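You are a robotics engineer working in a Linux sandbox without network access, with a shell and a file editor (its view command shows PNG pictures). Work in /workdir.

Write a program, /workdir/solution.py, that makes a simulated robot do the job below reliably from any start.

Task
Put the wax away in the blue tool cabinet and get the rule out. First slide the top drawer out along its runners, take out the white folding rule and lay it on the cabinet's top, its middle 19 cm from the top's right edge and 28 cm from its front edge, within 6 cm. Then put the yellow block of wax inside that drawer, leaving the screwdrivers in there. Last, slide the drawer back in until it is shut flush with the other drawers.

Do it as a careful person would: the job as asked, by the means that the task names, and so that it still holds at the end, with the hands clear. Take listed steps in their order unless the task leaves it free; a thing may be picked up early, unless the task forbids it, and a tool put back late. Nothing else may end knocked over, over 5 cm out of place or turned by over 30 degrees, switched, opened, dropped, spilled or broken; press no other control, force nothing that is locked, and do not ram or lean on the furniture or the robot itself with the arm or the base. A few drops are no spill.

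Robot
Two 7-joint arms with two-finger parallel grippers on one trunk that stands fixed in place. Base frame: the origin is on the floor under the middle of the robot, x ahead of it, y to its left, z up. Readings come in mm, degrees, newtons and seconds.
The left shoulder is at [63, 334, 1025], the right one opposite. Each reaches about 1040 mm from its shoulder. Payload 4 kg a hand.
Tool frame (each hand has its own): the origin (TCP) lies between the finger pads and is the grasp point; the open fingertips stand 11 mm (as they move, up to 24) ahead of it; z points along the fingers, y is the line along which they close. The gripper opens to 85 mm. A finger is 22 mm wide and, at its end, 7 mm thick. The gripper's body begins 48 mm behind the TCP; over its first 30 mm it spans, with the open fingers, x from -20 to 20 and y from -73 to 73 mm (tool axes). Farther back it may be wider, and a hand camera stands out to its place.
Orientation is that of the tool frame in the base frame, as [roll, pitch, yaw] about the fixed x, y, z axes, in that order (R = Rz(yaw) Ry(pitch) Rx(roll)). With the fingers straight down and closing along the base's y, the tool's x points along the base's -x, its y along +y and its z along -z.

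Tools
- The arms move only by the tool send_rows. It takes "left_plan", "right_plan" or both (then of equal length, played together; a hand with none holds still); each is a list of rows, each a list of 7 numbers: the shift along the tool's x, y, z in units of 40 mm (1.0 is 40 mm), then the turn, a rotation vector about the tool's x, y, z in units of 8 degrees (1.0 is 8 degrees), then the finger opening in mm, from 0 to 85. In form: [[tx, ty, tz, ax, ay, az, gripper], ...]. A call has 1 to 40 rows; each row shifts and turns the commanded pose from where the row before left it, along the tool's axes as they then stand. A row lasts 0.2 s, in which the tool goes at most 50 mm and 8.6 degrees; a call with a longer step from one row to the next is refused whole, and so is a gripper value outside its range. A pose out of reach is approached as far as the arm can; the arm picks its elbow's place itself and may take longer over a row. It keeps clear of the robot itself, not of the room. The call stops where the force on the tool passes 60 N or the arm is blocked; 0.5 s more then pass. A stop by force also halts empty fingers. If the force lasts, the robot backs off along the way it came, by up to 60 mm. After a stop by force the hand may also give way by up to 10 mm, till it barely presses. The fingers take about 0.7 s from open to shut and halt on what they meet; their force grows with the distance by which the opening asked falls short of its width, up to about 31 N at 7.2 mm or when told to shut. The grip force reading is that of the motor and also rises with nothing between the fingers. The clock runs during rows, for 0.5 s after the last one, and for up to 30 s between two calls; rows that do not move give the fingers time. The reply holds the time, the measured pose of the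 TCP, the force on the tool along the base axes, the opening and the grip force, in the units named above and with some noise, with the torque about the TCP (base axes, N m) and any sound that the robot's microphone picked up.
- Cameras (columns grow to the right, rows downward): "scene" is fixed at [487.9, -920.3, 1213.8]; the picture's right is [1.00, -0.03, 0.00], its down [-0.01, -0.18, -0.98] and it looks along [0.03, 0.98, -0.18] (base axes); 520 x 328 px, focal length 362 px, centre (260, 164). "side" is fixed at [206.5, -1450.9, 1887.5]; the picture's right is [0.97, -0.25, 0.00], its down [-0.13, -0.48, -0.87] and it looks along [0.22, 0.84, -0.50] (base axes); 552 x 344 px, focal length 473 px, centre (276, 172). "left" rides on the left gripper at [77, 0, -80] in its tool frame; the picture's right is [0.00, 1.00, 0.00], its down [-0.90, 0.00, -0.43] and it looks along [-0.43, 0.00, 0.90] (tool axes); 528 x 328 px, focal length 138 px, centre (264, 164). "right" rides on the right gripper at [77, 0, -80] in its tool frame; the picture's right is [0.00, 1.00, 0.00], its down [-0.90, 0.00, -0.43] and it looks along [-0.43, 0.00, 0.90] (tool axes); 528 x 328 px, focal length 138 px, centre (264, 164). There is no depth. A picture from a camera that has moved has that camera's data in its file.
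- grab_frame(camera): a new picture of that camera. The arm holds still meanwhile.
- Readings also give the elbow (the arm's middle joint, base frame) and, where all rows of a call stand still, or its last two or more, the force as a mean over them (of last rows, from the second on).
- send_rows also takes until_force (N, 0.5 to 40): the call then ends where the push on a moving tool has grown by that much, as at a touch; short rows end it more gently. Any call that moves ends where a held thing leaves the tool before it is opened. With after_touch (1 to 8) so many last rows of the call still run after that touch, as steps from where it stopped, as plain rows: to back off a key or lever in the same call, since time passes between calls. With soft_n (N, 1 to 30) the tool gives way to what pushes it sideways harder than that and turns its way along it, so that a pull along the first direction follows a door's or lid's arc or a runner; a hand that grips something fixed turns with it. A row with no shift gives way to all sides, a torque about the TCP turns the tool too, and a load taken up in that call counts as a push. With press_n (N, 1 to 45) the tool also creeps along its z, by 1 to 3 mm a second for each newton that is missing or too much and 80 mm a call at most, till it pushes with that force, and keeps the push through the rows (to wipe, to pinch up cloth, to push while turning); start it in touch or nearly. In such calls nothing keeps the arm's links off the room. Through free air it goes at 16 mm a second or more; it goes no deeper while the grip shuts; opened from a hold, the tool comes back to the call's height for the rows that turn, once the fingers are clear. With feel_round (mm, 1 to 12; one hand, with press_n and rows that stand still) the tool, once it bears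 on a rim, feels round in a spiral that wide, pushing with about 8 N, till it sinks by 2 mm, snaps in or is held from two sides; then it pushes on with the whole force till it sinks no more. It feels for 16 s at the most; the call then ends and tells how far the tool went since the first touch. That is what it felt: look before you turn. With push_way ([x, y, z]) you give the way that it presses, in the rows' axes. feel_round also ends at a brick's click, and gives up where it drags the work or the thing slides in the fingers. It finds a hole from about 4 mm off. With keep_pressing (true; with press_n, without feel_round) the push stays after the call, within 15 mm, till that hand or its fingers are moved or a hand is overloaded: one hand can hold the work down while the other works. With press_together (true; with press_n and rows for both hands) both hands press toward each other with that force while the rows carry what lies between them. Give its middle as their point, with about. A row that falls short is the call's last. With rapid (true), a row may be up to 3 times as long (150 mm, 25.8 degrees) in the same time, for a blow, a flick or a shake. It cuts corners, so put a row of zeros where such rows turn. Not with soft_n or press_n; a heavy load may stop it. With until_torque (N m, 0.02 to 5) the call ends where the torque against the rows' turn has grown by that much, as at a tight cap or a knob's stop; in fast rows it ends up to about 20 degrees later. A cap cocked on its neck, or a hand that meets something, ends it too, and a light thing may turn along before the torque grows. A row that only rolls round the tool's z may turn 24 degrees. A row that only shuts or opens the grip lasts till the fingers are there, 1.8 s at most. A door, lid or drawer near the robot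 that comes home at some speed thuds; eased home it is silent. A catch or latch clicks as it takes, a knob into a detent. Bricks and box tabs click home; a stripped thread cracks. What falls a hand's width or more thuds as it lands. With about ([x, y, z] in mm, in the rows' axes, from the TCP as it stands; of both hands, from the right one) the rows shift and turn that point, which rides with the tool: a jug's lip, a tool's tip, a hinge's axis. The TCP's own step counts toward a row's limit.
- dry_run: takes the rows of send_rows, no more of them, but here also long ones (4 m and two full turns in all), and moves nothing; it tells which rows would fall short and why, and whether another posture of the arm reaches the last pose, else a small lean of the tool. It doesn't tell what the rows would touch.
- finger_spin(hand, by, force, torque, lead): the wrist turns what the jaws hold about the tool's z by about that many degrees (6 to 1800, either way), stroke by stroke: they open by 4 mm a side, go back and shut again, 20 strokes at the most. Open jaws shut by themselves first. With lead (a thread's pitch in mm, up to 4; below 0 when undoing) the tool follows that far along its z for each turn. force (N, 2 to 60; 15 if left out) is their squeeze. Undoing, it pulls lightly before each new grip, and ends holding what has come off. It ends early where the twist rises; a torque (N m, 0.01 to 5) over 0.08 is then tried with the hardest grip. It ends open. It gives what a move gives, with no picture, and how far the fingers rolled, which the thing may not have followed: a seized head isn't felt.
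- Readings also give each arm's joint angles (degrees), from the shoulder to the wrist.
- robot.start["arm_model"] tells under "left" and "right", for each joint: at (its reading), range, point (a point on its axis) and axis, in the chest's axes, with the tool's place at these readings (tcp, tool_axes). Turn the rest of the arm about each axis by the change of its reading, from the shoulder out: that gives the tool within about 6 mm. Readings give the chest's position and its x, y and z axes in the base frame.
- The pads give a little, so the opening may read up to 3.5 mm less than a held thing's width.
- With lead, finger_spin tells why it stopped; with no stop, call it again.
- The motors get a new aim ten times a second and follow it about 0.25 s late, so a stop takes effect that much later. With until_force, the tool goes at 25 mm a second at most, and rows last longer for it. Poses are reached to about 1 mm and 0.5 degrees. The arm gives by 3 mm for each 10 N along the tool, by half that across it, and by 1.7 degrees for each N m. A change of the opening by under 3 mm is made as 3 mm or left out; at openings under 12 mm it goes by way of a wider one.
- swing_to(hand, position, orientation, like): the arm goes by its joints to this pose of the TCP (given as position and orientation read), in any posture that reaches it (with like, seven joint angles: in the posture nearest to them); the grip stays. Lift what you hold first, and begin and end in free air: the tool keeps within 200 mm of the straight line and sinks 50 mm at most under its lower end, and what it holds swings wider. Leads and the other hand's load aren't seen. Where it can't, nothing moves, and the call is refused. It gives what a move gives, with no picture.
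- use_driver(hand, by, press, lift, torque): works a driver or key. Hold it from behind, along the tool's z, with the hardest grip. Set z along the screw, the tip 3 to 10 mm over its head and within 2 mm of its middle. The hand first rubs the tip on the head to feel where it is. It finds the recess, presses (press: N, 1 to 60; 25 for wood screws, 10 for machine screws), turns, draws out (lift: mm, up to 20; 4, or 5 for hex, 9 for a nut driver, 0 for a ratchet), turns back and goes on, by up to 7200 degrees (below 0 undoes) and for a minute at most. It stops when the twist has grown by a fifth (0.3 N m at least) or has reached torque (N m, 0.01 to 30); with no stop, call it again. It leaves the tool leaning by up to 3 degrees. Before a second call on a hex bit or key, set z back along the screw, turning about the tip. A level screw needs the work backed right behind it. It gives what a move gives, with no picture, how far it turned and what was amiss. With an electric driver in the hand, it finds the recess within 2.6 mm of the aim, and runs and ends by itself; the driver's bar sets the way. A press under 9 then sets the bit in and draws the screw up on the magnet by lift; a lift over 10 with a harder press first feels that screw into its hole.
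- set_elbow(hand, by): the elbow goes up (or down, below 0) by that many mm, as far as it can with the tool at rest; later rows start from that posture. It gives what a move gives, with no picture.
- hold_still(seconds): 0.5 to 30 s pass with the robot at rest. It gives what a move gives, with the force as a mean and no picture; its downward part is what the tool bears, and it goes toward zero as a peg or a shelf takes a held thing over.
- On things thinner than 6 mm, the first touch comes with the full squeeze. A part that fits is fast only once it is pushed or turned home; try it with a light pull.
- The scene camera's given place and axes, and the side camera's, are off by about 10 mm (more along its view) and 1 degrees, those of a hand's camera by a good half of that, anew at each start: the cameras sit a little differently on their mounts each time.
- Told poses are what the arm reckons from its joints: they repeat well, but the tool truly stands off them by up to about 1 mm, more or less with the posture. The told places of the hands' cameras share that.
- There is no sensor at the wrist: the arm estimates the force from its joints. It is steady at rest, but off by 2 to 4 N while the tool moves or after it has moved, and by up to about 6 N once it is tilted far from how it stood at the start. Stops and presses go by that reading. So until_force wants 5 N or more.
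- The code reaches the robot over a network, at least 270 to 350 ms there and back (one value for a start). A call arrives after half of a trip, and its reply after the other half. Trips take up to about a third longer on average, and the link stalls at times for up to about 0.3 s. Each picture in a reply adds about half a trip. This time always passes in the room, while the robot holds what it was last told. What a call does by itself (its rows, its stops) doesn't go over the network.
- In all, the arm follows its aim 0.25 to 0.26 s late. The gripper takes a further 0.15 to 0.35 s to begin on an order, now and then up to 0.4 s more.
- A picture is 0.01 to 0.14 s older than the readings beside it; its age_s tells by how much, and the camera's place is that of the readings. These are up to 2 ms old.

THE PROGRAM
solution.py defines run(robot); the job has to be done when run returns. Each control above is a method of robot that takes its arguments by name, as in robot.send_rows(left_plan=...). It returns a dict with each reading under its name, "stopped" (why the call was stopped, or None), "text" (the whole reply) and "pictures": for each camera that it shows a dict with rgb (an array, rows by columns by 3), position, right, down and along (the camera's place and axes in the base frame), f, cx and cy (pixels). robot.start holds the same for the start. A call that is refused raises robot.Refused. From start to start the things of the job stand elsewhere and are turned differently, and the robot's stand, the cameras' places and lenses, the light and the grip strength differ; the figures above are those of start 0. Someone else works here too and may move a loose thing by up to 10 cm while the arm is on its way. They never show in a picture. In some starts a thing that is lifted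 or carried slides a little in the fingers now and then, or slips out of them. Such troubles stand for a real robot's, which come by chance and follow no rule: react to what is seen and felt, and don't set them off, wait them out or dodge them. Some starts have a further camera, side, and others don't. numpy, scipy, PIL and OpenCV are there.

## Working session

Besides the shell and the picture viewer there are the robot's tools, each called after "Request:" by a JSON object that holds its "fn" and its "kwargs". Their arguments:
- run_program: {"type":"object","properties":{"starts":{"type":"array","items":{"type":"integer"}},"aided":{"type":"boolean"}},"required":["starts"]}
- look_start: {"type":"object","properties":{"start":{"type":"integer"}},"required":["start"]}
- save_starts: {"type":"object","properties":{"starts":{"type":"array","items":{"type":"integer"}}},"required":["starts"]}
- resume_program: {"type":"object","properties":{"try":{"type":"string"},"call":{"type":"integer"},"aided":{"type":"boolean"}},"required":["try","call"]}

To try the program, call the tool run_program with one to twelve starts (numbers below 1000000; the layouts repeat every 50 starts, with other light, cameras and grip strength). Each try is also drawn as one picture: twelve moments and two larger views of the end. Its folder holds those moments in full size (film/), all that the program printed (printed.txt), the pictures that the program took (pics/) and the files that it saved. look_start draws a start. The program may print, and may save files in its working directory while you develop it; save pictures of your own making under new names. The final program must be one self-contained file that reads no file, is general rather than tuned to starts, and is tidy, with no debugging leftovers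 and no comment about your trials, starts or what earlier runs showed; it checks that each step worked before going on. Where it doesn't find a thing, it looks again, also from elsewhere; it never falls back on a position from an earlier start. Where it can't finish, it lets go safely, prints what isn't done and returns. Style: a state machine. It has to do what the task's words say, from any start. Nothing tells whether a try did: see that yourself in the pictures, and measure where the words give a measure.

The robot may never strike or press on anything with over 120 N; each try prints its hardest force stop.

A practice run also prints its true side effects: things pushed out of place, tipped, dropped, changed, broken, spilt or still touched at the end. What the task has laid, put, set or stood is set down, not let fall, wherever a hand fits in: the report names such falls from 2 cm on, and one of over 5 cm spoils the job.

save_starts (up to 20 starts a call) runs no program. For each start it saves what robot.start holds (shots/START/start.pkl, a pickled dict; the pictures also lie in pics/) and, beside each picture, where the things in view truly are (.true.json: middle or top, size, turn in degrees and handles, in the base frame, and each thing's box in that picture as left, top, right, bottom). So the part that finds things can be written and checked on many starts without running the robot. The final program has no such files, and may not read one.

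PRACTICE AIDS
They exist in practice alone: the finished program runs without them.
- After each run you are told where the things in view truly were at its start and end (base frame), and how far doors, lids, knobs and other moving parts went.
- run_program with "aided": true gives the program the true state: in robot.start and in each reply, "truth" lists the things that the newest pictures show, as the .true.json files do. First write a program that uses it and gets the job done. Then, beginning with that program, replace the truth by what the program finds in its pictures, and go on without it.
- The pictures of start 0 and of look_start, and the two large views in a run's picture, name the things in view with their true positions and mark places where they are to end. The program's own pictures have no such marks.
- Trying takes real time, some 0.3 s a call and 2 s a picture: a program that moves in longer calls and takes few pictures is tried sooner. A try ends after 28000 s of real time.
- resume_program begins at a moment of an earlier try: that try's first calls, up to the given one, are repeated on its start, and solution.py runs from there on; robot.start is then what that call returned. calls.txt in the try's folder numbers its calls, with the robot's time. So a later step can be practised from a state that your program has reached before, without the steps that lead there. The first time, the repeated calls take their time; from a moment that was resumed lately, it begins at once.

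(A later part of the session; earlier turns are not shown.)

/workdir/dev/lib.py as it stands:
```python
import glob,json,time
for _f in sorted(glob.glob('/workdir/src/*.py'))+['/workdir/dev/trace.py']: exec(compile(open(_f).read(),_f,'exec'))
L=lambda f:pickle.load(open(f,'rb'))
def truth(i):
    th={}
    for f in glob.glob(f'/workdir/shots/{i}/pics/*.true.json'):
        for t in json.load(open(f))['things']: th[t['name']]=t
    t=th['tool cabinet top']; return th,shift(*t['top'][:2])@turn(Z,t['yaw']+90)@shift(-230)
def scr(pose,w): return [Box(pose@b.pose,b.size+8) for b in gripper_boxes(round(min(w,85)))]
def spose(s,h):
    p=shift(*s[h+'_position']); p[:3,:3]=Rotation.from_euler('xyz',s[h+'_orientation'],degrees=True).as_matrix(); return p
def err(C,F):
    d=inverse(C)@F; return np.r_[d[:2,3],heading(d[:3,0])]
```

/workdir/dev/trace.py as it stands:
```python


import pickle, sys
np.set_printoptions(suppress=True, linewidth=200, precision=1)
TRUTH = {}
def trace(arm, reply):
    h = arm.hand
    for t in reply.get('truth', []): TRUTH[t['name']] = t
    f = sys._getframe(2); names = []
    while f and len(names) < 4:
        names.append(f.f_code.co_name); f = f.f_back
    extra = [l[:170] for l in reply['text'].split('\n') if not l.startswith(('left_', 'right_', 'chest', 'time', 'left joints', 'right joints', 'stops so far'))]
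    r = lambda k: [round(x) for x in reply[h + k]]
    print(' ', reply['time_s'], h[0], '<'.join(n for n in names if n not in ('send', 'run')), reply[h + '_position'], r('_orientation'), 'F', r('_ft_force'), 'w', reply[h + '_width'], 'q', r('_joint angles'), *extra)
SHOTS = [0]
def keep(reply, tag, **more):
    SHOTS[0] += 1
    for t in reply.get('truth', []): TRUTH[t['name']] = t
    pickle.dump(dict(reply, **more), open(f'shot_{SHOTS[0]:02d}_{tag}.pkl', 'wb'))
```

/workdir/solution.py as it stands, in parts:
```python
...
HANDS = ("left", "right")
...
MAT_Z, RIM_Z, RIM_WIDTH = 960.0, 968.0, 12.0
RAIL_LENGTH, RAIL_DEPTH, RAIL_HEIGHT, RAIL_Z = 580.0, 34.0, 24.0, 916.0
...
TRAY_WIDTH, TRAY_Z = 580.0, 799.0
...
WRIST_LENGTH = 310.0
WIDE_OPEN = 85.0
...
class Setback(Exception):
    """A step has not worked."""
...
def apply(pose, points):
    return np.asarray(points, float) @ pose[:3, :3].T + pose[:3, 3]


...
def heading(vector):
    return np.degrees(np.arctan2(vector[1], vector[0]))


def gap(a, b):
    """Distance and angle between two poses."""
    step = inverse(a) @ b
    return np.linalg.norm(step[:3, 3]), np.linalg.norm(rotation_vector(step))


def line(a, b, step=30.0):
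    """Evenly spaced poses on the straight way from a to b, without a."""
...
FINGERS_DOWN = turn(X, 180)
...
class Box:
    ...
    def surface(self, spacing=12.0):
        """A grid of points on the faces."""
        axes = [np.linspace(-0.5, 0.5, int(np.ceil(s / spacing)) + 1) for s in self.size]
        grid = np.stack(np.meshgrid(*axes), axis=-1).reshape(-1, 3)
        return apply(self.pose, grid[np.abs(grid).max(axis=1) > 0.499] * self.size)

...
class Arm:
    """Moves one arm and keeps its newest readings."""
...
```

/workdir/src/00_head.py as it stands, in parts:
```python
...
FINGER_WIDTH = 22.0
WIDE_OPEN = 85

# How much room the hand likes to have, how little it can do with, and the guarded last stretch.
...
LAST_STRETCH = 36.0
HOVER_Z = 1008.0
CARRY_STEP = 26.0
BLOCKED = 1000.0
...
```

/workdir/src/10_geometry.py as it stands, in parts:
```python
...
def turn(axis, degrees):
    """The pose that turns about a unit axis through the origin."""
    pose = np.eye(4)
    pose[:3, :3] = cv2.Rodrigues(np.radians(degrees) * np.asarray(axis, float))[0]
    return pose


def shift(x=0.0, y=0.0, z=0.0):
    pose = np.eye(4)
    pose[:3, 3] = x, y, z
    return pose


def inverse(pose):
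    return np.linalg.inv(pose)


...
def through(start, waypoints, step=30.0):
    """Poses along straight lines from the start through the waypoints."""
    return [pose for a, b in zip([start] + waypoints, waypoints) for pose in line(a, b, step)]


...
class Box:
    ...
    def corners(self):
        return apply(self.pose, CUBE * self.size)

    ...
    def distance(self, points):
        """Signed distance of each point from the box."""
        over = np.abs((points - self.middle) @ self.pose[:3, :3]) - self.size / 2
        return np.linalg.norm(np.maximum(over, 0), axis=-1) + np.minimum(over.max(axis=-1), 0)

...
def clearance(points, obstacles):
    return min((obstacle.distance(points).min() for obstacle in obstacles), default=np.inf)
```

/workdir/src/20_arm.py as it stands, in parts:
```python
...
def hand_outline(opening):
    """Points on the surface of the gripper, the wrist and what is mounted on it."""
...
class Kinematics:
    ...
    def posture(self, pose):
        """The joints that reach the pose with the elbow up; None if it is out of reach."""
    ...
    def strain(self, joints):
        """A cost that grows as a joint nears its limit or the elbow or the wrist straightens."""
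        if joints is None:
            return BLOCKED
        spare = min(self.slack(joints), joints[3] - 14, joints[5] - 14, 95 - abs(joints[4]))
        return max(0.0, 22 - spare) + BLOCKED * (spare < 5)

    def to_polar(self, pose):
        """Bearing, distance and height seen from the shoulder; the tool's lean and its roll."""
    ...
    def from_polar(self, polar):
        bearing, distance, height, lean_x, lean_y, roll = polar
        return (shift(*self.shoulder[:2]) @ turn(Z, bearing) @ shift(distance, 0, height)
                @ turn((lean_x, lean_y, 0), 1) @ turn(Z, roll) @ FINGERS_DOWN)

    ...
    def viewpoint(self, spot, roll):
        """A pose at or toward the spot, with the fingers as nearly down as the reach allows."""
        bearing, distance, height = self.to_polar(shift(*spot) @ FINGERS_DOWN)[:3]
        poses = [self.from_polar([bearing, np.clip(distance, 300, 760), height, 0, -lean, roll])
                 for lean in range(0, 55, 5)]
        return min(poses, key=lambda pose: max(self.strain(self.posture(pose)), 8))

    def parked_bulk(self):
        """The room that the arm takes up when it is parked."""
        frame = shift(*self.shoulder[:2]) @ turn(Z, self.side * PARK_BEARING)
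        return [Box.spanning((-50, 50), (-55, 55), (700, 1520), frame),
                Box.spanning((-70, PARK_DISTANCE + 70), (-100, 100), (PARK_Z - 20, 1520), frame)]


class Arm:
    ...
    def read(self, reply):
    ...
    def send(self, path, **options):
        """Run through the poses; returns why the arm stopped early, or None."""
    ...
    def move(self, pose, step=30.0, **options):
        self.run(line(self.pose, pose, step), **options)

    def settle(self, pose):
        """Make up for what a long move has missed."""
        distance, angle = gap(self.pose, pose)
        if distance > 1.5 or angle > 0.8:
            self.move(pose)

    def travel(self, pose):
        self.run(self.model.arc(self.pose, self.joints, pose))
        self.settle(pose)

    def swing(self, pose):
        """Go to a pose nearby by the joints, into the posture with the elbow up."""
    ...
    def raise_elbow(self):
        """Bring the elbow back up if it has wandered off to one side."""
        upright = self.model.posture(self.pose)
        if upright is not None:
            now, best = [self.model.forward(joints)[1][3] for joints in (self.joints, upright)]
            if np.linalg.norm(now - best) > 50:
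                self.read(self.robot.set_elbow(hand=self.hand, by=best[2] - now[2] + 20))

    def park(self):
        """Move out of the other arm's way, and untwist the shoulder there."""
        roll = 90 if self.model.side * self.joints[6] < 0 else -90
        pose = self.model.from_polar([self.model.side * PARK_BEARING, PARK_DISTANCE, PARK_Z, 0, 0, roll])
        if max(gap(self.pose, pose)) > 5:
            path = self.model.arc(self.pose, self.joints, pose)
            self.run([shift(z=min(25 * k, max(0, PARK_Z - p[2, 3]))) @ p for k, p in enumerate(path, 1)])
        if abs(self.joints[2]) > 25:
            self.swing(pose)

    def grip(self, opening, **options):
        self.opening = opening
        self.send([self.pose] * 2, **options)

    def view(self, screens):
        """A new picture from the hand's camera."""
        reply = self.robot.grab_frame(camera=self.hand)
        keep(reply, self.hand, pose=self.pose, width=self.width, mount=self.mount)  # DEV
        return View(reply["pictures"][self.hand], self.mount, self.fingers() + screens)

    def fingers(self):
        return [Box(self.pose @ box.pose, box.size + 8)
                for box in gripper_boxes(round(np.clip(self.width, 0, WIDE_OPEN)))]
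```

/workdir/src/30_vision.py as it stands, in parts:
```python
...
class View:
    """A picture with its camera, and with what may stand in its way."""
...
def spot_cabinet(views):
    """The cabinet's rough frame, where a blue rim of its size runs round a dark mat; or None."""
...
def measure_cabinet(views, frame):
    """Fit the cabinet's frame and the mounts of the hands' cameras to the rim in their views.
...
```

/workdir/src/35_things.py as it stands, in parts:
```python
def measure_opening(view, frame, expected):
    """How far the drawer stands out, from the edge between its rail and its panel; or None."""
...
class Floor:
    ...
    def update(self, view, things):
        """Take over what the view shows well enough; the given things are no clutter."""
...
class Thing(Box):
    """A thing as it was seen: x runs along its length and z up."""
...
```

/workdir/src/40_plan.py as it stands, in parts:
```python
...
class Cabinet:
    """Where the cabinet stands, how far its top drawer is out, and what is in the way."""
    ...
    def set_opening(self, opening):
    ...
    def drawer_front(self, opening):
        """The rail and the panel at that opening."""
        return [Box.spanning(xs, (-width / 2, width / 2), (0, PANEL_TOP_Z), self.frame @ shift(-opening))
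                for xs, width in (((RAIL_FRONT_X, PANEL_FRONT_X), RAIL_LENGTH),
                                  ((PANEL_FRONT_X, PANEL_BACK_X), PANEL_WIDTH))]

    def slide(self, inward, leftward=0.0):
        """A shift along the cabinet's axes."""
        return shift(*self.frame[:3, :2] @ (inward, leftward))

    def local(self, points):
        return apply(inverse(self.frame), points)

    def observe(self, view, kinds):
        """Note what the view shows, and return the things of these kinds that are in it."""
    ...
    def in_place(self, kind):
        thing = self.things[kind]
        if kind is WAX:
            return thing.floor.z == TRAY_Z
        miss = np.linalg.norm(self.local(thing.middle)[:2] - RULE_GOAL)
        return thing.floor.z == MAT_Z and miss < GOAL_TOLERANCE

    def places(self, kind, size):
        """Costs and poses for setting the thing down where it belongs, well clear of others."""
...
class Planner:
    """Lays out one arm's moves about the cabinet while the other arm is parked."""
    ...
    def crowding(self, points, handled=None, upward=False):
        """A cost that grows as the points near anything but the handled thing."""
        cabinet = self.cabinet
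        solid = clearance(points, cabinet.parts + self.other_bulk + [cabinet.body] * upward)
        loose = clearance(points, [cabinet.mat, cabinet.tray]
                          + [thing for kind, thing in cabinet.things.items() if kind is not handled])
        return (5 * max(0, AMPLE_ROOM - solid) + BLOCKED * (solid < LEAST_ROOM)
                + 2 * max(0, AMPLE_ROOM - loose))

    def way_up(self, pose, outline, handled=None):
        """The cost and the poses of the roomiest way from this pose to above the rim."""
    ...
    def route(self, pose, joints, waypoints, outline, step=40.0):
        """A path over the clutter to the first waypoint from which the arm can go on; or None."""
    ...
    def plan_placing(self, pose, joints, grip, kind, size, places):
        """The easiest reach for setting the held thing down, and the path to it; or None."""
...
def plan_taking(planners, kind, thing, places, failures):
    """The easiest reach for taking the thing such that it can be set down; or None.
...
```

```bash
cd /workdir && cat >> src/40_plan.py <<'E'
E
python - <<'E'
s=open('/workdir/src/40_plan.py').read()
s=s.replace('''    def slide(self''','''    def widest_opening(self, shoulders):
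        """How far the drawer can come out without meeting the arms' bases."""
        bases = np.array(shoulders) * (1, 1, 0) + RAIL_Z * Z
        return next((opening - 1 for opening in np.arange(1, DRAWN_OUT)
                     if clearance(bases, self.drawer_front(opening)) < ARM_BASE_RADIUS), DRAWN_OUT)

    def slide(self''')
open('/workdir/src/40_plan.py','w').write(s)
E
cat > dev/t11.py <<'E'
exec(open('dev/lib.py').read())
import types
trace=lambda *a:None
def desc(r):
    if r is None: return 'NONE'
    p=r.planner.arm.model.to_polar(r.way[0]); 
    return f"{r.planner.arm.hand[0]} c{r.cost:.0f}/g{r.grip.cost:.0f} o{r.grip.opening} r{p[1]:.0f} l({p[3]:.0f},{p[4]:.0f}) roll{p[5]:.0f}"
def setup(i):
    s=L(f'shots/{i}/start.pkl'); th,C=truth(i); rob=types.SimpleNamespace(start=s)
    arms=[Arm(rob,h) for h in HANDS]; cab=Cabinet(C)
    cab.set_opening(cab.widest_opening([a.model.shoulder for a in arms]))
    return th,C,cab,[Planner(cab,*arms),Planner(cab,*arms[::-1])]
def plan(cab,pl,kind):
    t0=time.time(); thing=cab.things[kind]; places=cab.places(kind,thing.size)
    r=plan_taking(pl,kind,thing,places,[]); p=None
    if r: p=r.planner.plan_placing(r.way[-1],r.planner.arm.model.posture(r.way[-1]),r.grip,kind,thing.size,places)[0]
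    return r,p,f"{desc(r)} -> {desc(p)} {time.time()-t0:.1f}s"
if __name__=='__main__':
  rng=np.random.default_rng(int(sys.argv[1]))
  for i in map(int,sys.argv[2:]):
    th,C,cab,pl=setup(i)
    w=th['beeswax block']; cab.things[WAX]=Thing(shift(*w['centre'])@turn(Z,w['yaw']),np.array(WAX.sizes[0]),cab.mat,1)
    while 1:
        u,v,y=rng.uniform(105,150),rng.uniform(-220,-20),rng.uniform(0,180)
        t=Thing(C@shift(u-cab.opening,v,816)@turn(Z,y),np.array(RULE.sizes[0]),cab.tray,1)
        if cab.tray.area.distance(t.corners()).max()<0: break
    cab.things[RULE]=t
    r,p,txt=plan(cab,pl,RULE)
    if p: cab.things[RULE]=Thing(p.way[0]@inverse(p.grip.held),t.size,cab.mat,1)
    else: del cab.things[RULE]
    print(i,cab.opening,f'({u:.0f},{v:.0f},{y:.0f})',txt,'|',plan(cab,pl,WAX)[2],flush=True)
E
(python dev/t11.py 0 0 1 2 3 5 6 7 8 12 13 18 19 20 > /tmp/a.txt &  python dev/t11.py 1 21 21 22 22 23 23 26 27 27 27 28 29 > /tmp/b.txt; wait); cat /tmp/a.txt /tmp/b.txt
```

```text
0 315.0 (132,-74,98) r c12/g3 o61 r428 l(20,-22) roll-137 -> r c1/g3 o61 r757 l(19,-23) roll-141 1.9s | l c5/g2 o76 r540 l(-19,-5) roll104 -> l c0/g2 o76 r432 l(-19,-7) roll109 1.2s
1 315.0 (147,-57,0) r c14/g3 o61 r458 l(24,18) roll126 -> r c5/g3 o61 r757 l(19,-23) roll39 1.8s | l c26/g19 o76 r553 l(-15,-3) roll-29 -> l c3/g19 o76 r432 l(-8,-6) roll-56 2.7s
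2 315.0 (113,-47,97) l c6/g3 o61 r325 l(18,24) roll-37 -> l c5/g3 o61 r776 l(13,-27) roll-155 1.5s | l c3/g3 o76 r675 l(-28,-11) roll111 -> l c0/g3 o76 r395 l(-29,-7) roll104 1.3s
3 315.0 (111,-86,116) r c4/g4 o61 r493 l(32,-24) roll54 -> r c4/g4 o61 r797 l(21,-34) roll32 1.6s | r c1/g1 o76 r629 l(9,-3) roll-110 -> r c0/g1 o76 r512 l(9,-4) roll-117 1.1s
5 315.0 (149,-83,117) r c4/g4 o61 r514 l(34,-21) roll58 -> r c1/g4 o61 r797 l(21,-34) roll32 1.4s | l c4/g2 o76 r527 l(-18,8) roll-115 -> l c0/g2 o76 r364 l(-19,7) roll-111 1.1s
6 315.0 (136,-142,24) l c7/g3 o61 r449 l(-30,5) roll-100 -> l c9/g3 o61 r798 l(-9,-29) roll-17 3.0s | r c0/g0 o76 r577 l(-0,-0) roll29 -> r c0/g0 o76 r433 l(-0,-0) roll25 1.2s
7 315.0 (137,-115,56) l c4/g4 o61 r455 l(-39,-10) roll-76 -> l c3/g4 o61 r840 l(-13,-38) roll-19 1.6s | r c2/g0 o76 r588 l(-0,-0) roll5 -> r c0/g0 o76 r467 l(-0,-0) roll0 1.2s
8 315.0 (121,-106,58) l c7/g3 o61 r331 l(-29,-6) roll-78 -> l c3/g3 o61 r756 l(-19,-23) roll-39 1.3s | r c0/g0 o76 r607 l(-0,-0) roll12 -> r c0/g0 o76 r513 l(-0,-0) roll18 1.0s
12 315.0 (132,-152,70) l c4/g4 o61 r441 l(-35,-19) roll-62 -> l c3/g4 o61 r819 l(6,-40) roll9 1.8s | l c2/g2 o76 r677 l(5,-19) roll15 -> l c2/g2 o76 r432 l(19,-7) roll71 1.6s
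13 315.0 (145,-175,112) r c26/g3 o61 r365 l(-28,12) roll-113 -> r c3/g3 o61 r756 l(-18,-24) roll-37 5.8s | l c63/g46 o85 r721 l(-17,-20) roll28 -> l c1/g46 o85 r432 l(9,-4) roll65 13.5s
18 315.0 (141,-174,9) l c10/g3 o61 r438 l(-27,14) roll-117 -> l c4/g3 o61 r775 l(-10,-28) roll-20 2.6s | l c2/g2 o76 r659 l(1,-20) roll2 -> l c3/g2 o76 r395 l(19,-5) roll75 2.0s
19 315.0 (131,-160,121) r c16/g16 o61 r440 l(38,-13) roll71 -> r c6/g16 o61 r843 l(14,-37) roll21 1.9s | r c1/g1 o76 r663 l(2,-10) roll13 -> r c1/g1 o76 r502 l(7,-8) roll41 1.0s
20 315.0 (114,-32,66) l c11/g4 o61 r343 l(-37,-16) roll-66 -> l c1/g4 o61 r797 l(-21,-34) roll-32 1.7s | l c22/g10 o85 r530 l(-4,9) roll23 -> l c0/g10 o85 r435 l(-3,9) roll20 2.0s
21 315.0 (148,-158,76) l c4/g4 o61 r490 l(-35,-19) roll-61 -> l c10/g4 o61 r865 l(-5,-40) roll-8 2.9s | r c13/g13 o52 r675 l(2,-10) roll9 -> r c1/g13 o52 r536 l(3,-10) roll15 1.4s
21 315.0 (142,-138,99) r c4/g4 o61 r488 l(33,-22) roll56 -> r c21/g4 o61 r865 l(-5,-40) roll-7 2.5s | r c13/g13 o52 r675 l(2,-10) roll9 -> r c1/g13 o52 r536 l(3,-10) roll15 1.3s
22 315.0 (106,-69,97) r c12/g4 o61 r515 l(28,-28) roll45 -> r c16/g4 o61 r865 l(5,-40) roll8 2.4s | r c4/g2 o76 r666 l(-11,-17) roll-32 -> r c1/g2 o76 r536 l(-17,-10) roll-60 1.2s
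22 315.0 (120,-62,55) l c4/g4 o61 r411 l(-40,0) roll-90 -> l c17/g4 o61 r865 l(-5,-40) roll-8 1.7s | r c4/g2 o76 r666 l(-11,-17) roll-32 -> r c1/g2 o76 r536 l(-17,-10) roll-60 1.3s
23 315.0 (114,-168,135) r c8/g4 o61 r392 l(39,9) roll103 -> r c7/g4 o61 r833 l(10,-39) roll14 2.3s | l c2/g2 o76 r707 l(-11,-17) roll-32 -> l c1/g2 o76 r536 l(-17,-10) roll-60 1.0s
23 315.0 (148,-75,97) r c4/g4 o61 r469 l(34,-21) roll58 -> r c5/g4 o61 r833 l(10,-39) roll14 1.8s | l c2/g2 o76 r707 l(-11,-17) roll-32 -> l c1/g2 o76 r536 l(-17,-10) roll-60 1.0s
26 315.0 (140,-97,165) r c8/g3 o61 r461 l(28,10) roll109 -> r c5/g3 o61 r775 l(-5,-30) roll-10 3.0s | l c4/g4 o76 r752 l(-24,-32) roll-37 -> l c2/g4 o76 r394 l(-39,-10) roll-76 1.5s
27 315.0 (107,-114,83) r c2/g2 o61 r286 l(-1,20) roll4 -> r c5/g2 o61 r591 l(-13,-16) roll141 1.5s | r c2/g2 o76 r699 l(13,-15) roll39 -> r c4/g2 o76 r314 l(20,3) roll97 2.7s
27 315.0 (132,-168,151) r c21/g1 o61 r237 l(-10,2) roll-100 -> r c2/g1 o61 r592 l(-6,-8) roll-39 2.6s | r c2/g2 o76 r699 l(13,-15) roll39 -> r c4/g2 o76 r314 l(20,3) roll97 2.6s
27 315.0 (128,-118,136) r c2/g2 o61 r286 l(-17,10) roll-120 -> r c3/g2 o61 r591 l(-13,-16) roll-39 1.6s | r c2/g2 o76 r699 l(13,-15) roll39 -> r c4/g2 o76 r314 l(20,3) roll97 2.7s
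28 315.0 (112,-56,123) r c4/g4 o61 r461 l(38,-14) roll70 -> r c2/g4 o61 r801 l(17,-36) roll25 1.6s | l c4/g0 o76 r539 l(-0,-0) roll21 -> l c0/g0 o76 r467 l(-0,-0) roll15 1.4s
29 315.0 (140,-182,144) r c3/g3 o61 r356 l(29,6) roll101 -> r c4/g3 o61 r757 l(19,-23) roll39 1.3s | l c21/g14 o52 r581 l(17,-11) roll56 -> l c1/g14 o52 r431 l(18,-8) roll65 2.2s
```

```bash
cd /workdir && python - <<'E'
s=open('/workdir/src/40_plan.py').read()
s=s.replace('''        return (5 * max(0, AMPLE_ROOM - solid) + BLOCKED''','''        return (max(0, AMPLE_ROOM - solid) ** 2 / 4 + BLOCKED''')
s+='''

def plan_rail_grip(planners, cabinet):
    """The arm and the pose for pinching the rail from the front, above and below; or None."""
    options = []
    for planner, y, yaw, roll in itertools.product(
            planners, range(-240, 241, 40), range(-50, 51, 10), (90, -90)):
        model = planner.arm.model
        pose = (cabinet.frame @ shift(RAIL_FRONT_X - 5, y, RAIL_Z)
                @ turn(Y, 10) @ turn(Z, yaw) @ turn(Y, 90) @ turn(Z, roll))
        pulled = cabinet.slide(-AJAR - 45) @ pose
        postures = [model.posture(pose), model.posture(pulled)]
        slack = min(map(model.slack, postures))
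        if slack > 4 and apply(pulled, -WRIST_LENGTH * Z)[0] > 50:
            twist = max(abs(joints[4]) for joints in postures)
            rolling = abs(model.to_polar(pose)[5] - model.to_polar(planner.arm.pose)[5])
            options.append((twist / 5 + (abs(y) + rolling) / 100 - min(slack, 15),
                            (planner, cabinet.slide(-cabinet.opening) @ pose)))
    return min(options, key=first, default=(None, None))[1]


def plan_stroke(planners, cabinet, attitudes, openings):
    """The arm and the pose for leading the drawer from above between two openings; or None.

    The attitudes, in the cabinet's frame, and the pose returned are those at the shut drawer.
    """
    options = []
    for planner, y, attitude in itertools.product(planners, range(-240, 241, 30), attitudes):
        model, pose = planner.arm.model, cabinet.frame @ shift(y=y) @ attitude
        cost = abs(y) / 40 + gap(planner.arm.pose, pose)[0] / 100
        for opening, height in itertools.product(openings, (0, 130)):
            end = shift(z=height) @ cabinet.slide(-opening) @ pose
            room = clearance(apply(end, hand_outline(WIDE_OPEN)), planner.other_bulk + [cabinet.mat])
            cost += model.strain(model.posture(end)) + max(0, 40 - room)
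        if cost < BLOCKED:
            options.append((cost, (planner, pose)))
    return min(options, key=first, default=(None, None))[1]
'''
open('/workdir/src/40_plan.py','w').write(s)
s=open('/workdir/src/20_arm.py').read()
s=s.replace('''    def settle(self''','''    def ease(self, waypoints):
        """Go slowly through the waypoints, where the hand is to touch nothing."""
        self.run(through(self.pose, waypoints, 10), until_force=14)

    def settle(self''')
s=s.replace('''    def park(self''','''    def flip_wrist(self, near):
        """Bend the wrist the other way, up in the air near that pose."""
        bearing, roll = self.model.to_polar(near)[[0, 5]]
        poses = [self.model.from_polar([bearing, distance, height, 0, lean, roll])
                 for distance, height, lean in ((545, 1120, -53), (570, 1100, -70))]
        before, after = poses if self.joints[5] > 0 else poses[::-1]
        self.travel(before)
        self.raise_elbow()
        self.swing(after)

    def park(self''')
open('/workdir/src/20_arm.py','w').write(s)
E
cat > src/50_job.py <<'E'


# ---------------------------------------------------------------------------- the job

class State(Enum):
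    """Each state is carried out by the Job's method of that name, which returns the next one."""
    SURVEY = auto()
    CRACK_DRAWER = auto()
    DRAW_OUT = auto()
    TAKE_STOCK = auto()
    PICK_UP = auto()
    SET_DOWN = auto()
    SHUT_DRAWER = auto()
    RECOVER = auto()
    WITHDRAW = auto()
    END = auto()


@dataclass
class Load:
    """What is in the hand."""
    kind: Kind
    size: np.ndarray
    grip: Grip


def require(condition, otherwise):
    if not condition:
        raise Setback(otherwise)
    return condition


class Job:
    def __init__(self, robot):
        self.robot = robot
        self.arms = [Arm(robot, hand) for hand in HANDS]
        self.cabinet = None
        self.planners, self.planner = [], None
        self.wanted, self.load = None, None
        self.laid, self.failed_grasps = set(), []
        self.done = {RULE: False, WAX: False, "shut": False}
        self.setbacks = 0

    def run(self):
        state = State.SURVEY
        while state is not State.END and self.setbacks <= SETBACKS_ALLOWED + 2:
            print("STATE", state.name)  # DEV
            try:
                state = getattr(self, state.name.lower())()
            except (Setback, self.robot.Refused) as setback:
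                print(f"{state.name}: {setback}")
                self.setbacks += 1
                state = State.RECOVER if self.setbacks < SETBACKS_ALLOWED else State.WITHDRAW
        complaints = {RULE: "the rule isn't in its place on the top",
                      WAX: "the wax isn't in the drawer", "shut": "the drawer hasn't been shut"}
        undone = [complaints[step] for step, done in self.done.items() if not done]
        print("Not done: " + "; ".join(undone) + "." if undone else "The job is done.")

    # ------------------------------------------------------------------------ states

    def survey(self):
        """Find the cabinet, then measure it and the hands' cameras from above its top."""
        frame = None
        if not self.setbacks:
            frame = spot_cabinet([View(self.robot.start["pictures"][arm.hand], screens=arm.fingers())
                                  for arm in self.arms])
        for arm in self.arms:
            arm.park()
        if frame is None:
            frame = self.look_around()
        views = {}
        for arm, other_arm in zip(self.arms, self.arms[::-1]):
            other_arm.park()
            y = np.clip(apply(inverse(frame), arm.model.shoulder)[1], -130, 130)
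            roll = np.sign(arm.model.to_polar(arm.pose)[5])
            views[arm.hand] = []
            for spot, angle in (((130, y), 135), ((170, 0), 70), ((100, y / 2), 0)):
                arm.travel(arm.model.viewpoint(apply(frame, (*spot, SURVEY_Z)), roll * angle))
                arm.raise_elbow()
                views[arm.hand].append(arm.view(other_arm.model.parked_bulk()))
        frame, mounts = require(measure_cabinet(views, frame), "the cabinet's rim wasn't made out")
        self.cabinet = Cabinet(frame)
        for arm in self.arms:
            arm.mount = mounts[arm.hand]
            for view in views[arm.hand]:
                self.cabinet.observe(view, [WAX])
        self.planners = [Planner(self.cabinet, *pair) for pair in (self.arms, self.arms[::-1])]
        self.planner = self.planners[-1]
        report(self)  # DEV
        return State.CRACK_DRAWER

    def crack_drawer(self):
        """Pinch the rail from the front and pull the drawer out from under the top."""
        cabinet = self.cabinet
        planner, pose = require(plan_rail_grip(self.planners, cabinet), "the rail is out of reach")
        arm, before = self.use(planner), cabinet.slide(-60) @ pose
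        arm.flip_wrist(before)
        arm.travel(shift(z=120) @ before)
        arm.opening = RAIL_OPENING
        arm.move(before, 16)
        arm.settle(before)
        arm.ease([pose])
        arm.grip(0, soft_n=5)
        require(abs(arm.width - RAIL_HEIGHT) < 9, "the fingers have missed the rail")
        self.pull_to(AJAR)
        self.clear_hand()
        return State.DRAW_OUT

    def draw_out(self):
        """Clamp the rail and the panel from above, and draw the drawer out as far as there is room."""
        cabinet = self.cabinet
        widest = cabinet.widest_opening([arm.model.shoulder for arm in self.arms])
        attitudes = [shift((RAIL_FRONT_X + PANEL_BACK_X) / 2, 0, RAIL_Z + 3) @ turn(Z, yaw) @ FINGERS_DOWN
                     for yaw in (90, -90)]
        planner, pose = require(plan_stroke(self.planners, cabinet, attitudes, (cabinet.opening, widest)),
                                "the drawer's front is out of reach")
        arm = self.use(planner)
        self.go([shift(z=140) @ cabinet.slide(-cabinet.opening) @ pose], WIDE_OPEN)
        cabinet.set_opening(self.see_opening())
        require(cabinet.opening > AJAR / 2, "the drawer hasn't come out")
        clamp = cabinet.slide(-cabinet.opening) @ pose
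        arm.run(through(arm.pose, [shift(z=120) @ clamp, shift(z=50) @ clamp], 20))
        arm.ease([clamp])
        arm.grip(0, soft_n=5)
        require(abs(arm.width - (PANEL_BACK_X - RAIL_FRONT_X)) < 10, "the fingers have missed the drawer")
        self.pull_to(widest)
        self.clear_hand()
        self.visit(*next(self.viewpoints(cabinet.tray)))
        return State.TAKE_STOCK

    def take_stock(self):
        """See where the rule and the wax are, and choose the first that isn't in its place."""
        cabinet, seen = self.cabinet, self.look()
        for kind, origin in ((RULE, TRAY_Z), (WAX, MAT_Z)):
            last_z = cabinet.things[kind].floor.z if kind in cabinet.things else origin
            floors = sorted((cabinet.mat, cabinet.tray), key=lambda floor: floor.z != last_z)
            viewpoints = itertools.chain(*map(self.viewpoints, floors))
            self.done[kind] = False
            while kind not in seen:
                self.visit(*require(next(viewpoints, None), f"the {kind.name} is nowhere to be seen"))
                seen.update(self.look())
            if kind not in self.laid or not cabinet.in_place(kind):
                self.wanted = kind
                return State.PICK_UP
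            self.done[kind] = True
        return State.SHUT_DRAWER

    def pick_up(self):
        """Go down to the wanted thing, looking twice on the way, then grip it and lift it."""
        cabinet, kind = self.cabinet, self.wanted
        thing = cabinet.things[kind]
        reach = require(plan_taking(self.planners, kind, thing, cabinet.places(kind, thing.size),
                                    self.failed_grasps), f"no hand can get at the {kind.name}")
        print("  PLAN", desc(reach))  # DEV
        arm, grip = self.use(reach.planner), reach.grip
        self.go(reach.way[::-1], grip.opening)
        reach = self.aim_again(reach, kind)
        arm.ease([reach.way[-1], shift(z=LAST_STRETCH) @ reach.way[-2]])
        reach = self.aim_again(reach, kind)
        self.failed_grasps.append(reach.way[0])
        arm.ease([shift(z=LAST_STRETCH) @ reach.way[-2]] + reach.way[-2::-1])
        self.laid.discard(kind)
        arm.grip(0)
        require(abs(arm.width - grip.width) < 7, f"the fingers have missed the {kind.name}")
        self.load = Load(kind, cabinet.things.pop(kind).size, grip)
        arm.ease(reach.way[1:])
        require(self.holding(), f"the {kind.name} has slipped out")
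        self.failed_grasps.pop()
        return State.SET_DOWN

    def set_down(self):
        """Carry the load to its place, lower it till it bears, and let go."""
        cabinet, arm, load = self.cabinet, self.planner.arm, self.load
        arm.raise_elbow()
        plan = self.planner.plan_placing(arm.pose, arm.joints, load.grip, load.kind, load.size,
                                         cabinet.places(load.kind, load.size))
        if not plan:
            self.unload()
            raise Setback(f"the {load.kind.name} can't be brought to its place in this grip")
        reach, path = plan
        print("  PLAN", desc(reach))  # DEV
        place = reach.way[0]
        arm.run(path)
        arm.ease([reach.way[-1], shift(z=LAST_STRETCH - 12) @ reach.way[-2]])
        require(self.holding(), f"the {load.kind.name} has slipped out")
        arm.send(through(arm.pose, reach.way[-2:0:-1] + [shift(z=-8) @ place], 2.5), until_force=7)
        require(self.holding(), f"the {load.kind.name} has slipped out")
        require(arm.pose[2, 3] - place[2, 3] < 16, f"the {load.kind.name} bears on something too soon")
        arm.grip(load.grip.opening)
        floor = cabinet.mat if load.kind is RULE else cabinet.tray
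        cabinet.things[load.kind] = Thing(place @ inverse(load.grip.held), load.size, floor, 0.0)
        self.laid.add(load.kind)
        self.load = None
        arm.ease([pose for pose in reach.way[1:] if pose[2, 3] > arm.pose[2, 3]])
        return State.TAKE_STOCK

    def shut_drawer(self):
        """Push the rail with the shut fingers till the drawer is home, and see that it is flush."""
        cabinet = self.cabinet
        attitude = shift(RAIL_FRONT_X - FINGER_WIDTH / 2, 0, RAIL_Z + 8) @ turn(Z, 180) @ FINGERS_DOWN
        planner, home = require(plan_stroke(self.planners, cabinet, [attitude], (cabinet.opening + 20, 0)),
                                "the drawer's front is out of reach")
        arm, before = self.use(planner), cabinet.slide(-cabinet.opening - 20) @ home
        self.go([shift(z=120) @ before, before, home], 0)
        arm.ease([before])
        stopped = arm.send(line(arm.pose, cabinet.slide(-15) @ home, 10), until_force=22)
        stopped = stopped or arm.send(line(arm.pose, cabinet.slide(15) @ home, 1.5), until_force=16)
        cabinet.set_opening(max(0.0, cabinet.local(home[:3, 3])[0] - cabinet.local(arm.pose[:3, 3])[0]))
        print("  SHUT", cabinet.local(home[:3, 3])[0] - cabinet.local(arm.pose[:3, 3])[0])  # DEV
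        arm.move(cabinet.slide(-25) @ arm.pose, 10)
        require(stopped and cabinet.opening < 6, "the drawer hasn't gone home")
        self.clear_hand()
        self.go([arm.model.viewpoint(apply(cabinet.frame, (-60, 0, 1080)), 0)], WIDE_OPEN)
        cabinet.set_opening(max(0.0, self.see_opening()))
        require(cabinet.opening < 8, "the drawer isn't flush")
        self.done["shut"] = True
        return State.WITHDRAW

    def recover(self):
        """Get the hand back into free air, and take the job up where it stands."""
        if self.cabinet is None:
            return State.SURVEY
        self.clear_hand()
        widest = self.cabinet.widest_opening([arm.model.shoulder for arm in self.arms])
        if self.load:
            return State.SET_DOWN
        if self.done[RULE] and self.done[WAX]:
            return State.WITHDRAW if self.done["shut"] else State.SHUT_DRAWER
        if self.cabinet.opening <= AJAR / 2:
            return State.CRACK_DRAWER
        return State.DRAW_OUT if self.cabinet.opening < widest - 12 else State.TAKE_STOCK

    def withdraw(self):
        """Set down whatever is still held, and take the hands away."""
        if self.planner:
            if self.holding():
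                self.unload()
            self.clear_hand()
        for arm in self.arms:
            arm.park()
        return State.END

    # ------------------------------------------------------------------------ moving

    def use(self, planner):
        """Hand the work over to this planner's arm."""
        planner.other_arm.park()
        self.planner = planner
        return planner.arm

    def go(self, waypoints, opening):
        """Take the empty hand to the first waypoint, in a posture fit for the further ones."""
        arm = self.planner.arm
        arm.raise_elbow()
        path = self.planner.route(arm.pose, arm.joints, waypoints, hand_outline(opening))
        if not path:
            arm.park()
            path = self.planner.route(arm.pose, arm.joints, waypoints, hand_outline(opening))
        arm.opening = opening
        arm.run(require(path, f"the {arm.hand} arm finds no way"))
        arm.settle(waypoints[0])
        arm.raise_elbow()

    def visit(self, planner, pose):
        self.use(planner)
        self.go([pose], WIDE_OPEN)

    def pull_to(self, opening):
        """Pull the gripped drawer along its runners."""
        cabinet, arm = self.cabinet, self.planner.arm
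        shut_x, width = cabinet.local(arm.pose[:3, 3])[0] + cabinet.opening, arm.width
        try:
            arm.move(cabinet.slide(cabinet.opening - opening) @ arm.pose, 12, soft_n=8)
        finally:
            cabinet.set_opening(shut_x - cabinet.local(arm.pose[:3, 3])[0])
        require(arm.width > width - 8, "the fingers have slipped off the drawer")

    def holding(self):
        return self.load is not None and self.planner.arm.width > 8

    def unload(self):
        """Lower the load onto whatever is below it, and let go."""
        arm = self.planner.arm
        arm.send(line(arm.pose, shift(z=TRAY_Z - arm.pose[2, 3]) @ arm.pose, 3), until_force=8)
        arm.grip(self.load.grip.opening)
        self.load = None

    def clear_hand(self):
        """Let go of all but a load, and come up into free air by the roomiest way."""
        arm = self.planner.arm
        if not self.holding():
            self.load = None
            if arm.opening == 0 and arm.width > 3:
                arm.grip(min(round(arm.width) + 30, WIDE_OPEN))
        outline = hand_outline(round(np.clip(arm.width, 0, WIDE_OPEN)))
        if self.load:
            outline = np.vstack([outline, Box(inverse(self.load.grip.held), self.load.size).surface()])
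        if apply(arm.pose, outline)[:, 2].min() < HOVER_Z - 10:
            way = self.planner.way_up(arm.pose, outline)[1]
            if arm.joints[5] < 0:
                way = [arm.pose, self.cabinet.slide(-45) @ arm.pose,
                       shift(z=130) @ self.cabinet.slide(-35) @ arm.pose]
            arm.ease(way[1:])
        if arm.joints[5] < 0:
            arm.flip_wrist(arm.pose)

    # ------------------------------------------------------------------------ looking

    def look_around(self):
        """Search for the cabinet with the room's camera and both hands' cameras."""
        views = [View(self.robot.grab_frame(camera="scene")["pictures"]["scene"])]
        for arm in self.arms:
            for bearing in (15, -25):
                arm.travel(arm.model.from_polar([arm.model.side * bearing, 450, 1250, 0, -30, 0]))
                views.append(arm.view([]))
            arm.park()
        frame = spot_cabinet(views)
        require(frame is not None, "the cabinet is nowhere to be seen")
        return frame

    def look(self):
        """The things that the working hand's camera shows now."""
        found = self.cabinet.observe(self.planner.arm.view(self.planner.other_bulk), (RULE, WAX))
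        report(self, found)  # DEV
        return found

    def see_opening(self):
        opening = measure_opening(self.planner.arm.view([]), self.cabinet.frame, self.cabinet.opening)
        print("  OPENING", opening, self.cabinet.opening)  # DEV
        require(opening is not None, "the drawer's front isn't to be seen")
        return opening

    def viewpoints(self, floor):
        """Arms and poses for looking over a floor, beginning with the arm at work."""
        cabinet = self.cabinet
        x, z = (170, SURVEY_Z - 30) if floor.z == MAT_Z else (-cabinet.opening / 2 - 30, 1100)
        for planner in sorted(self.planners, key=lambda each: each is not self.planner):
            for y, roll in ((-70, 0), (-170, 60), (120, -60)):
                yield planner, planner.arm.model.viewpoint(apply(cabinet.frame, (x, y, z)), roll)

    def aim_again(self, reach, kind):
        """Look at the thing once more, and correct the reach for where it is now."""
        size = self.cabinet.things[kind].size
        thing = self.look().get(kind)
        if thing is None:
            self.failed_grasps.append(reach.way[0])
            raise Setback(f"the {kind.name} isn't seen where it was")
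        pose = min((thing.pose @ turn(Z, yaw) @ reach.grip.taken for yaw in (0, 180)),
                   key=lambda each: gap(each, reach.way[0])[1])
        distance, angle = gap(pose, reach.way[0])
        require(distance < 15 and angle < 10 and np.array_equal(size, thing.size),
                f"the {kind.name} lies elsewhere now")
        return require(self.planner.reach(0, reach.grip, pose, kind, size),
                       f"there is no room at the {kind.name}")


def run(robot):
    Job(robot).run()
E
cat > dev/trace.py <<'E'


import pickle, sys
np.set_printoptions(suppress=True, linewidth=200, precision=1)
TRUTH = {}
def trace(arm, reply):
    h = arm.hand
    for t in reply.get('truth', []): TRUTH[t['name']] = t
    f = sys._getframe(2); names = []
    while f and len(names) < 5:
        names.append(f.f_code.co_name); f = f.f_back
    extra = [l[:200] for l in reply['text'].split('\n') if not l.startswith(('left_', 'right_', 'chest', 'time', 'left joints', 'right joints', 'stops so far'))]
    r = lambda k: ','.join(str(round(x)) for x in reply[h + k])
    print('   ', reply['time_s'], h[0], '<'.join([n for n in names if n not in ('send', 'run')][:2]), r('_position'), 'o', r('_orientation'), 'F', r('_ft_force'), 'w', reply[h + '_width'], 'q', r('_joint angles'), *extra)
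SHOTS = [0]
def keep(reply, tag, **more):
    SHOTS[0] += 1
    for t in reply.get('truth', []): TRUTH[t['name']] = t
    f = sys._getframe(1)
    while f and type(f.f_locals.get('self')).__name__ != 'Job': f = f.f_back
    cab = f.f_locals['self'].cabinet if f else None
    if cab: more.update(frame=cab.frame, opening=cab.opening)
    pickle.dump(dict(reply, TRUTH=TRUTH, **more), open(f'shot_{SHOTS[0]:02d}_{tag}.pkl', 'wb'))
def desc(r):
    if r is None: return 'NONE'
    p = r.planner.arm.model.to_polar(r.way[0]); c = r.planner.cabinet
    return f"{r.planner.arm.hand[0]} c{r.cost:.0f}/g{r.grip.cost:.0f} o{r.grip.opening} r{p[1]:.0f} l({p[3]:.0f},{p[4]:.0f}) roll{p[5]:.0f} aside{c.local(r.way[-1][:3,3])[0]-c.local(r.way[0][:3,3])[0]:.0f}"
def report(job, found=None):
    cab = job.cabinet
    if found is None:
        t = TRUTH.get('tool cabinet top')
        print('  FRAME', apply(cab.frame, (230, 0, 0))[:2], round(heading(cab.frame[:3, 0]), 2), 'true', t and (t['top'], t['yaw'] + 90))
        found = cab.things
    txt = f'  SEEN #{SHOTS[0]}'
    for k, t in found.items():
        txt += f" {k.name} {cab.local(t.middle).round()} yaw {heading(t.pose[:3,0]) % 180:.0f} m{t.match:.2f} {'' if tuple(t.size) == k.sizes[0] else t.size}"
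        tt = TRUTH.get('folding rule' if k is RULE else 'beeswax block')
        if tt: txt += f" err {(t.middle - tt['centre']).round()} {(heading(t.pose[:3,0]) - tt['yaw'] + 90) % 180 - 90:.0f}"
    print(txt, 'clutter', cab.mat.taken.sum(), cab.tray.taken.sum())
E
cat > build.sh <<'E'
#!/bin/bash
cd /workdir
if [ "$1" = final ]; then cat src/*.py | grep -v '# DEV$' > solution.py; else cat src/*.py dev/trace.py > solution.py; fi
python -c "import ast;ast.parse(open('solution.py').read())" && wc -l solution.py
E
chmod +x build.sh; sed -i '/^def desc/,/return f"{r.planner/d' dev/t11.py; ./build.sh
```

```text
1433 solution.py
```

Request:
{"fn": "run_program", "kwargs": {"starts": [0], "aided": true}}

```text
start 0: the program crashed; ended at 17 s after 5 calls; force stops 0; side effects: none; picture: runs/008_start0/film.png
truly, at the start (base frame, mm): top tool cabinet drawer middle [609.0, 100.0, 841.0], slid to 0.0 (shut 0.0, open 375.0); tool cabinet top top [718.0, 100.0, 960.0], turned -90.0 degrees; beeswax block middle [561.0, 125.0, 971.0], turned 82.0 degrees; safety goggles middle [699.0, 315.0, 997.0], turned -75.0 degrees
truly, at the end (base frame, mm): top tool cabinet drawer middle [609.0, 100.0, 841.0], slid to 0.0 (shut 0.0, open 375.0); tool cabinet top top [718.0, 100.0, 960.0], turned -90.0 degrees; beeswax block middle [561.0, 125.0, 971.0], turned 82.0 degrees; safety goggles middle [699.0, 315.0, 997.0], turned -75.0 degrees
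truly, parts that move: top tool cabinet drawer slides from 0 (shut) to 375 (open) mm: 0 at the start, 0 to 0 on the way, 0 at the end
    0.0 l __init__<__init__ 321,197,1227 o 180,0,180 F 0,0,0 w 85.1 q 40,-2,12,75,1,106,153
    0.0 r __init__<__init__ 356,-120,1172 o -180,0,180 F 0,0,0 w 85.1 q 35,7,0,76,0,97,145
STATE SURVEY
  spot score 1.2267127
    4.7 l park<survey 328,485,1150 o -180,0,-60 F -2,0,1 w 85.1 q 8,-2,37,89,1,92,89
    7.4 l swing<park 328,485,1150 o -180,0,-60 F -2,0,1 w 85.1 q -11,-1,19,89,0,92,90
    11.6 r park<survey 328,-485,1150 o -180,0,60 F 0,0,0 w 85.1 q 1,-2,30,89,0,92,90
    14.0 r swing<park 328,-485,1150 o 180,0,60 F -1,0,1 w 85.1 q 1,-2,30,89,1,92,89
    16.4 r swing<park 328,-485,1150 o 180,0,60 F -1,0,1 w 85.1 q 1,-2,30,89,1,92,89
Traceback (most recent call last):
  File "solution.py", line 1394, in run
    Job(robot).run()
    ~~~~~~~~~~~~~~^^
  File "solution.py", line 1085, in run
    state = getattr(self, state.name.lower())()
  File "solution.py", line 1114, in survey
    arm.travel(arm.model.viewpoint(apply(frame, (*spot, SURVEY_Z)), roll * angle))
                                                        ^^^^^^^^
NameError: name 'SURVEY_Z' is not defined
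```

```bash
cd /workdir && python - <<'E'
def sub(f,a,b):
    s=open(f).read(); assert s.count(a)==1,(f,a); open(f,'w').write(s.replace(a,b))
sub('src/00_head.py','HOVER_Z = 1008.0\n','HOVER_Z, SURVEY_Z = 1008.0, 1170.0\n')
sub('src/00_head.py','WIDE_OPEN = 85\n','WIDE_OPEN, RAIL_OPENING = 85, 55\n')
sub('src/20_arm.py','''        if abs(self.joints[2]) > 25:
            self.swing(pose)''','''            if abs(self.joints[2]) > 45:
                self.swing(pose)''')
E
cat > dev/ed.py <<'E'
def sub(f,a,b):
    f='/workdir/src/'+[x for x in __import__('os').listdir('/workdir/src') if x.startswith(str(f))][0]
    s=open(f).read(); assert s.count(a)==1,(f,s.count(a),a); open(f,'w').write(s.replace(a,b))
def between(f,a,b,new):
    f='/workdir/src/'+[x for x in __import__('os').listdir('/workdir/src') if x.startswith(str(f))][0]
    s=open(f).read(); i=s.index(a); j=s.index(b,i) if b else len(s); open(f,'w').write(s[:i]+new+s[j:])
E
wc -l src/*; python -m pyflakes solution.py 2>&1 | head; ./build.sh
```

```text
   53 src/00_head.py
   96 src/10_geometry.py
  280 src/20_arm.py
  144 src/30_vision.py
  189 src/35_things.py
  274 src/40_plan.py
  358 src/50_job.py
 1394 total
python3.13: No module named pyflakes
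1433 solution.py
```

Request:
{"fn": "run_program", "kwargs": {"starts": [0], "aided": true}}

```text
start 0: the program ran to its end; ended at 235 s after 89 calls; force stops 0; side effects: none; picture: runs/009_start0/film.png
truly, at the start (base frame, mm): top tool cabinet drawer middle [609.0, 100.0, 841.0], slid to 0.0 (shut 0.0, open 375.0); tool cabinet top top [718.0, 100.0, 960.0], turned -90.0 degrees; beeswax block middle [561.0, 125.0, 971.0], turned 82.0 degrees; safety goggles middle [699.0, 315.0, 997.0], turned -75.0 degrees
truly, at the end (base frame, mm): top tool cabinet drawer middle [298.0, 100.0, 841.0], slid to 310.5 (shut 0.0, open 375.0); folding rule middle [646.0, -86.0, 977.0], turned 103.0 degrees; tool cabinet top top [718.0, 100.0, 960.0], turned -90.0 degrees; beeswax block middle [561.0, 125.0, 971.0], turned 82.0 degrees; top tool cabinet drawer inside top [399.0, 100.0, 799.0], turned -90.0 degrees; stubby screwdriver middle [261.0, 289.0, 815.0], turned -65.0 degrees; safety goggles middle [699.0, 315.0, 997.0], turned -75.0 degrees
truly, parts that move: top tool cabinet drawer slides from 0 (shut) to 375 (open) mm: 0 at the start, 0 to 310.5 on the way, 310.5 at the end; second tool cabinet drawer slides from 0 (shut) to 375 (open) mm: 0 at the start, 0 to 0 on the way, 0 at the end; third tool cabinet drawer slides from 0 (shut) to 375 (open) mm: 0 at the start, 0 to 0 on the way, 0 at the end
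CK
  SEEN #23 rule [406. -34. 977.] yaw 90 m0.91  err [248. 150.   0.] -13 wax [ 69.  30. 971.] yaw 80 m0.94  err [-4.  4.  0.] -2 clutter 446 182
STATE PICK_UP
PICK_UP: no hand can get at the rule
STATE RECOVER
STATE TAKE_STOCK
  SEEN #24 rule [406. -34. 977.] yaw 90 m0.91  err [248. 150.   0.] -13 wax [ 68.  28. 971.] yaw 81 m0.97  err [-4.  1.  0.] -1 clutter 446 182
STATE PICK_UP
PICK_UP: no hand can get at the rule
STATE RECOVER
STATE TAKE_STOCK
  SEEN #25 rule [405. -35. 977.] yaw 91 m0.90  err [247. 149.   0.] -12 wax [ 69.  28. 971.] yaw 80 m0.94  err [-3.  2.  0.] -2 clutter 446 182
STATE PICK_UP
PICK_UP: no hand can get at the rule
STATE RECOVER
STATE TAKE_STOCK
  SEEN #26 rule [ 157. -186.  977.] yaw 102 m0.88  err [-1. -1.  0.] -1 wax [ 69.  28. 971.] yaw 80 m0.94  err [-3.  2.  0.] -2 clutter 386 182
STATE PICK_UP
  PLAN r c3/g3 o61 r633 l(30,-5) roll-100 aside0
    219.0 r go<pick_up 647,-94,1039 o -180,30,-78 F 0,0,0 w 61.6 q 16,48,24,44,-47,97,-79
  SEEN #27 rule [406. -36. 977.] yaw 90 m0.89  err [248. 147.   0.] -13 wax [ 69.  27. 971.] yaw 81 m0.96  err [-4.  1.  0.] -1 clutter 447 182
PICK_UP: the rule lies elsewhere now
STATE RECOVER
STATE TAKE_STOCK
  SEEN #28 rule [406. -35. 977.] yaw 89 m0.88  err [248. 148.   0.] -14 wax [ 69.  28. 971.] yaw 82 m0.95  err [-3.  1.  0.] 0 clutter 448 182
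STATE PICK_UP
PICK_UP: no hand can get at the rule
STATE RECOVER
STATE TAKE_STOCK
  SEEN #29 rule [405. -37. 977.] yaw 90 m0.91  err [248. 146.   0.] -13 wax [ 69.  27. 971.] yaw 81 m0.96  err [-4.  1.  0.] -1 clutter 448 182
STATE PICK_UP
PICK_UP: no hand can get at the rule
STATE RECOVER
STATE TAKE_STOCK
  SEEN #30 rule [405. -36. 977.] yaw 90 m0.89  err [248. 147.   0.] -13 wax [ 69.  28. 971.] yaw 82 m0.95  err [-3.  1.  0.] 0 clutter 448 182
STATE PICK_UP
PICK_UP: no hand can get at the rule
STATE RECOVER
STATE TAKE_STOCK
  SEEN #31 rule [405. -36. 977.] yaw 90 m0.89  err [248. 147.   0.] -13 wax [ 69.  27. 971.] yaw 81 m0.96  err [-4.  1.  0.] -1 clutter 448 182
STATE PICK_UP
PICK_UP: no hand can get at the rule
STATE RECOVER
STATE TAKE_STOCK
  SEEN #32 rule [406. -37. 977.] yaw 90 m0.92  err [248. 147.   0.] -13 wax [ 69.  28. 971.] yaw 82 m0.95  err [-3.  1.  0.] 0 clutter 448 182
STATE PICK_UP
PICK_UP: no hand can get at the rule
STATE WITHDRAW
    234.9 r park<withdraw 327,-484,1152 o 180,0,-120 F 0,0,1 w 61.6 q 10,-2,39,89,2,93,-92
Not done: the rule isn't in its place on the top; the wax isn't in the drawer; the drawer hasn't been shut.
```

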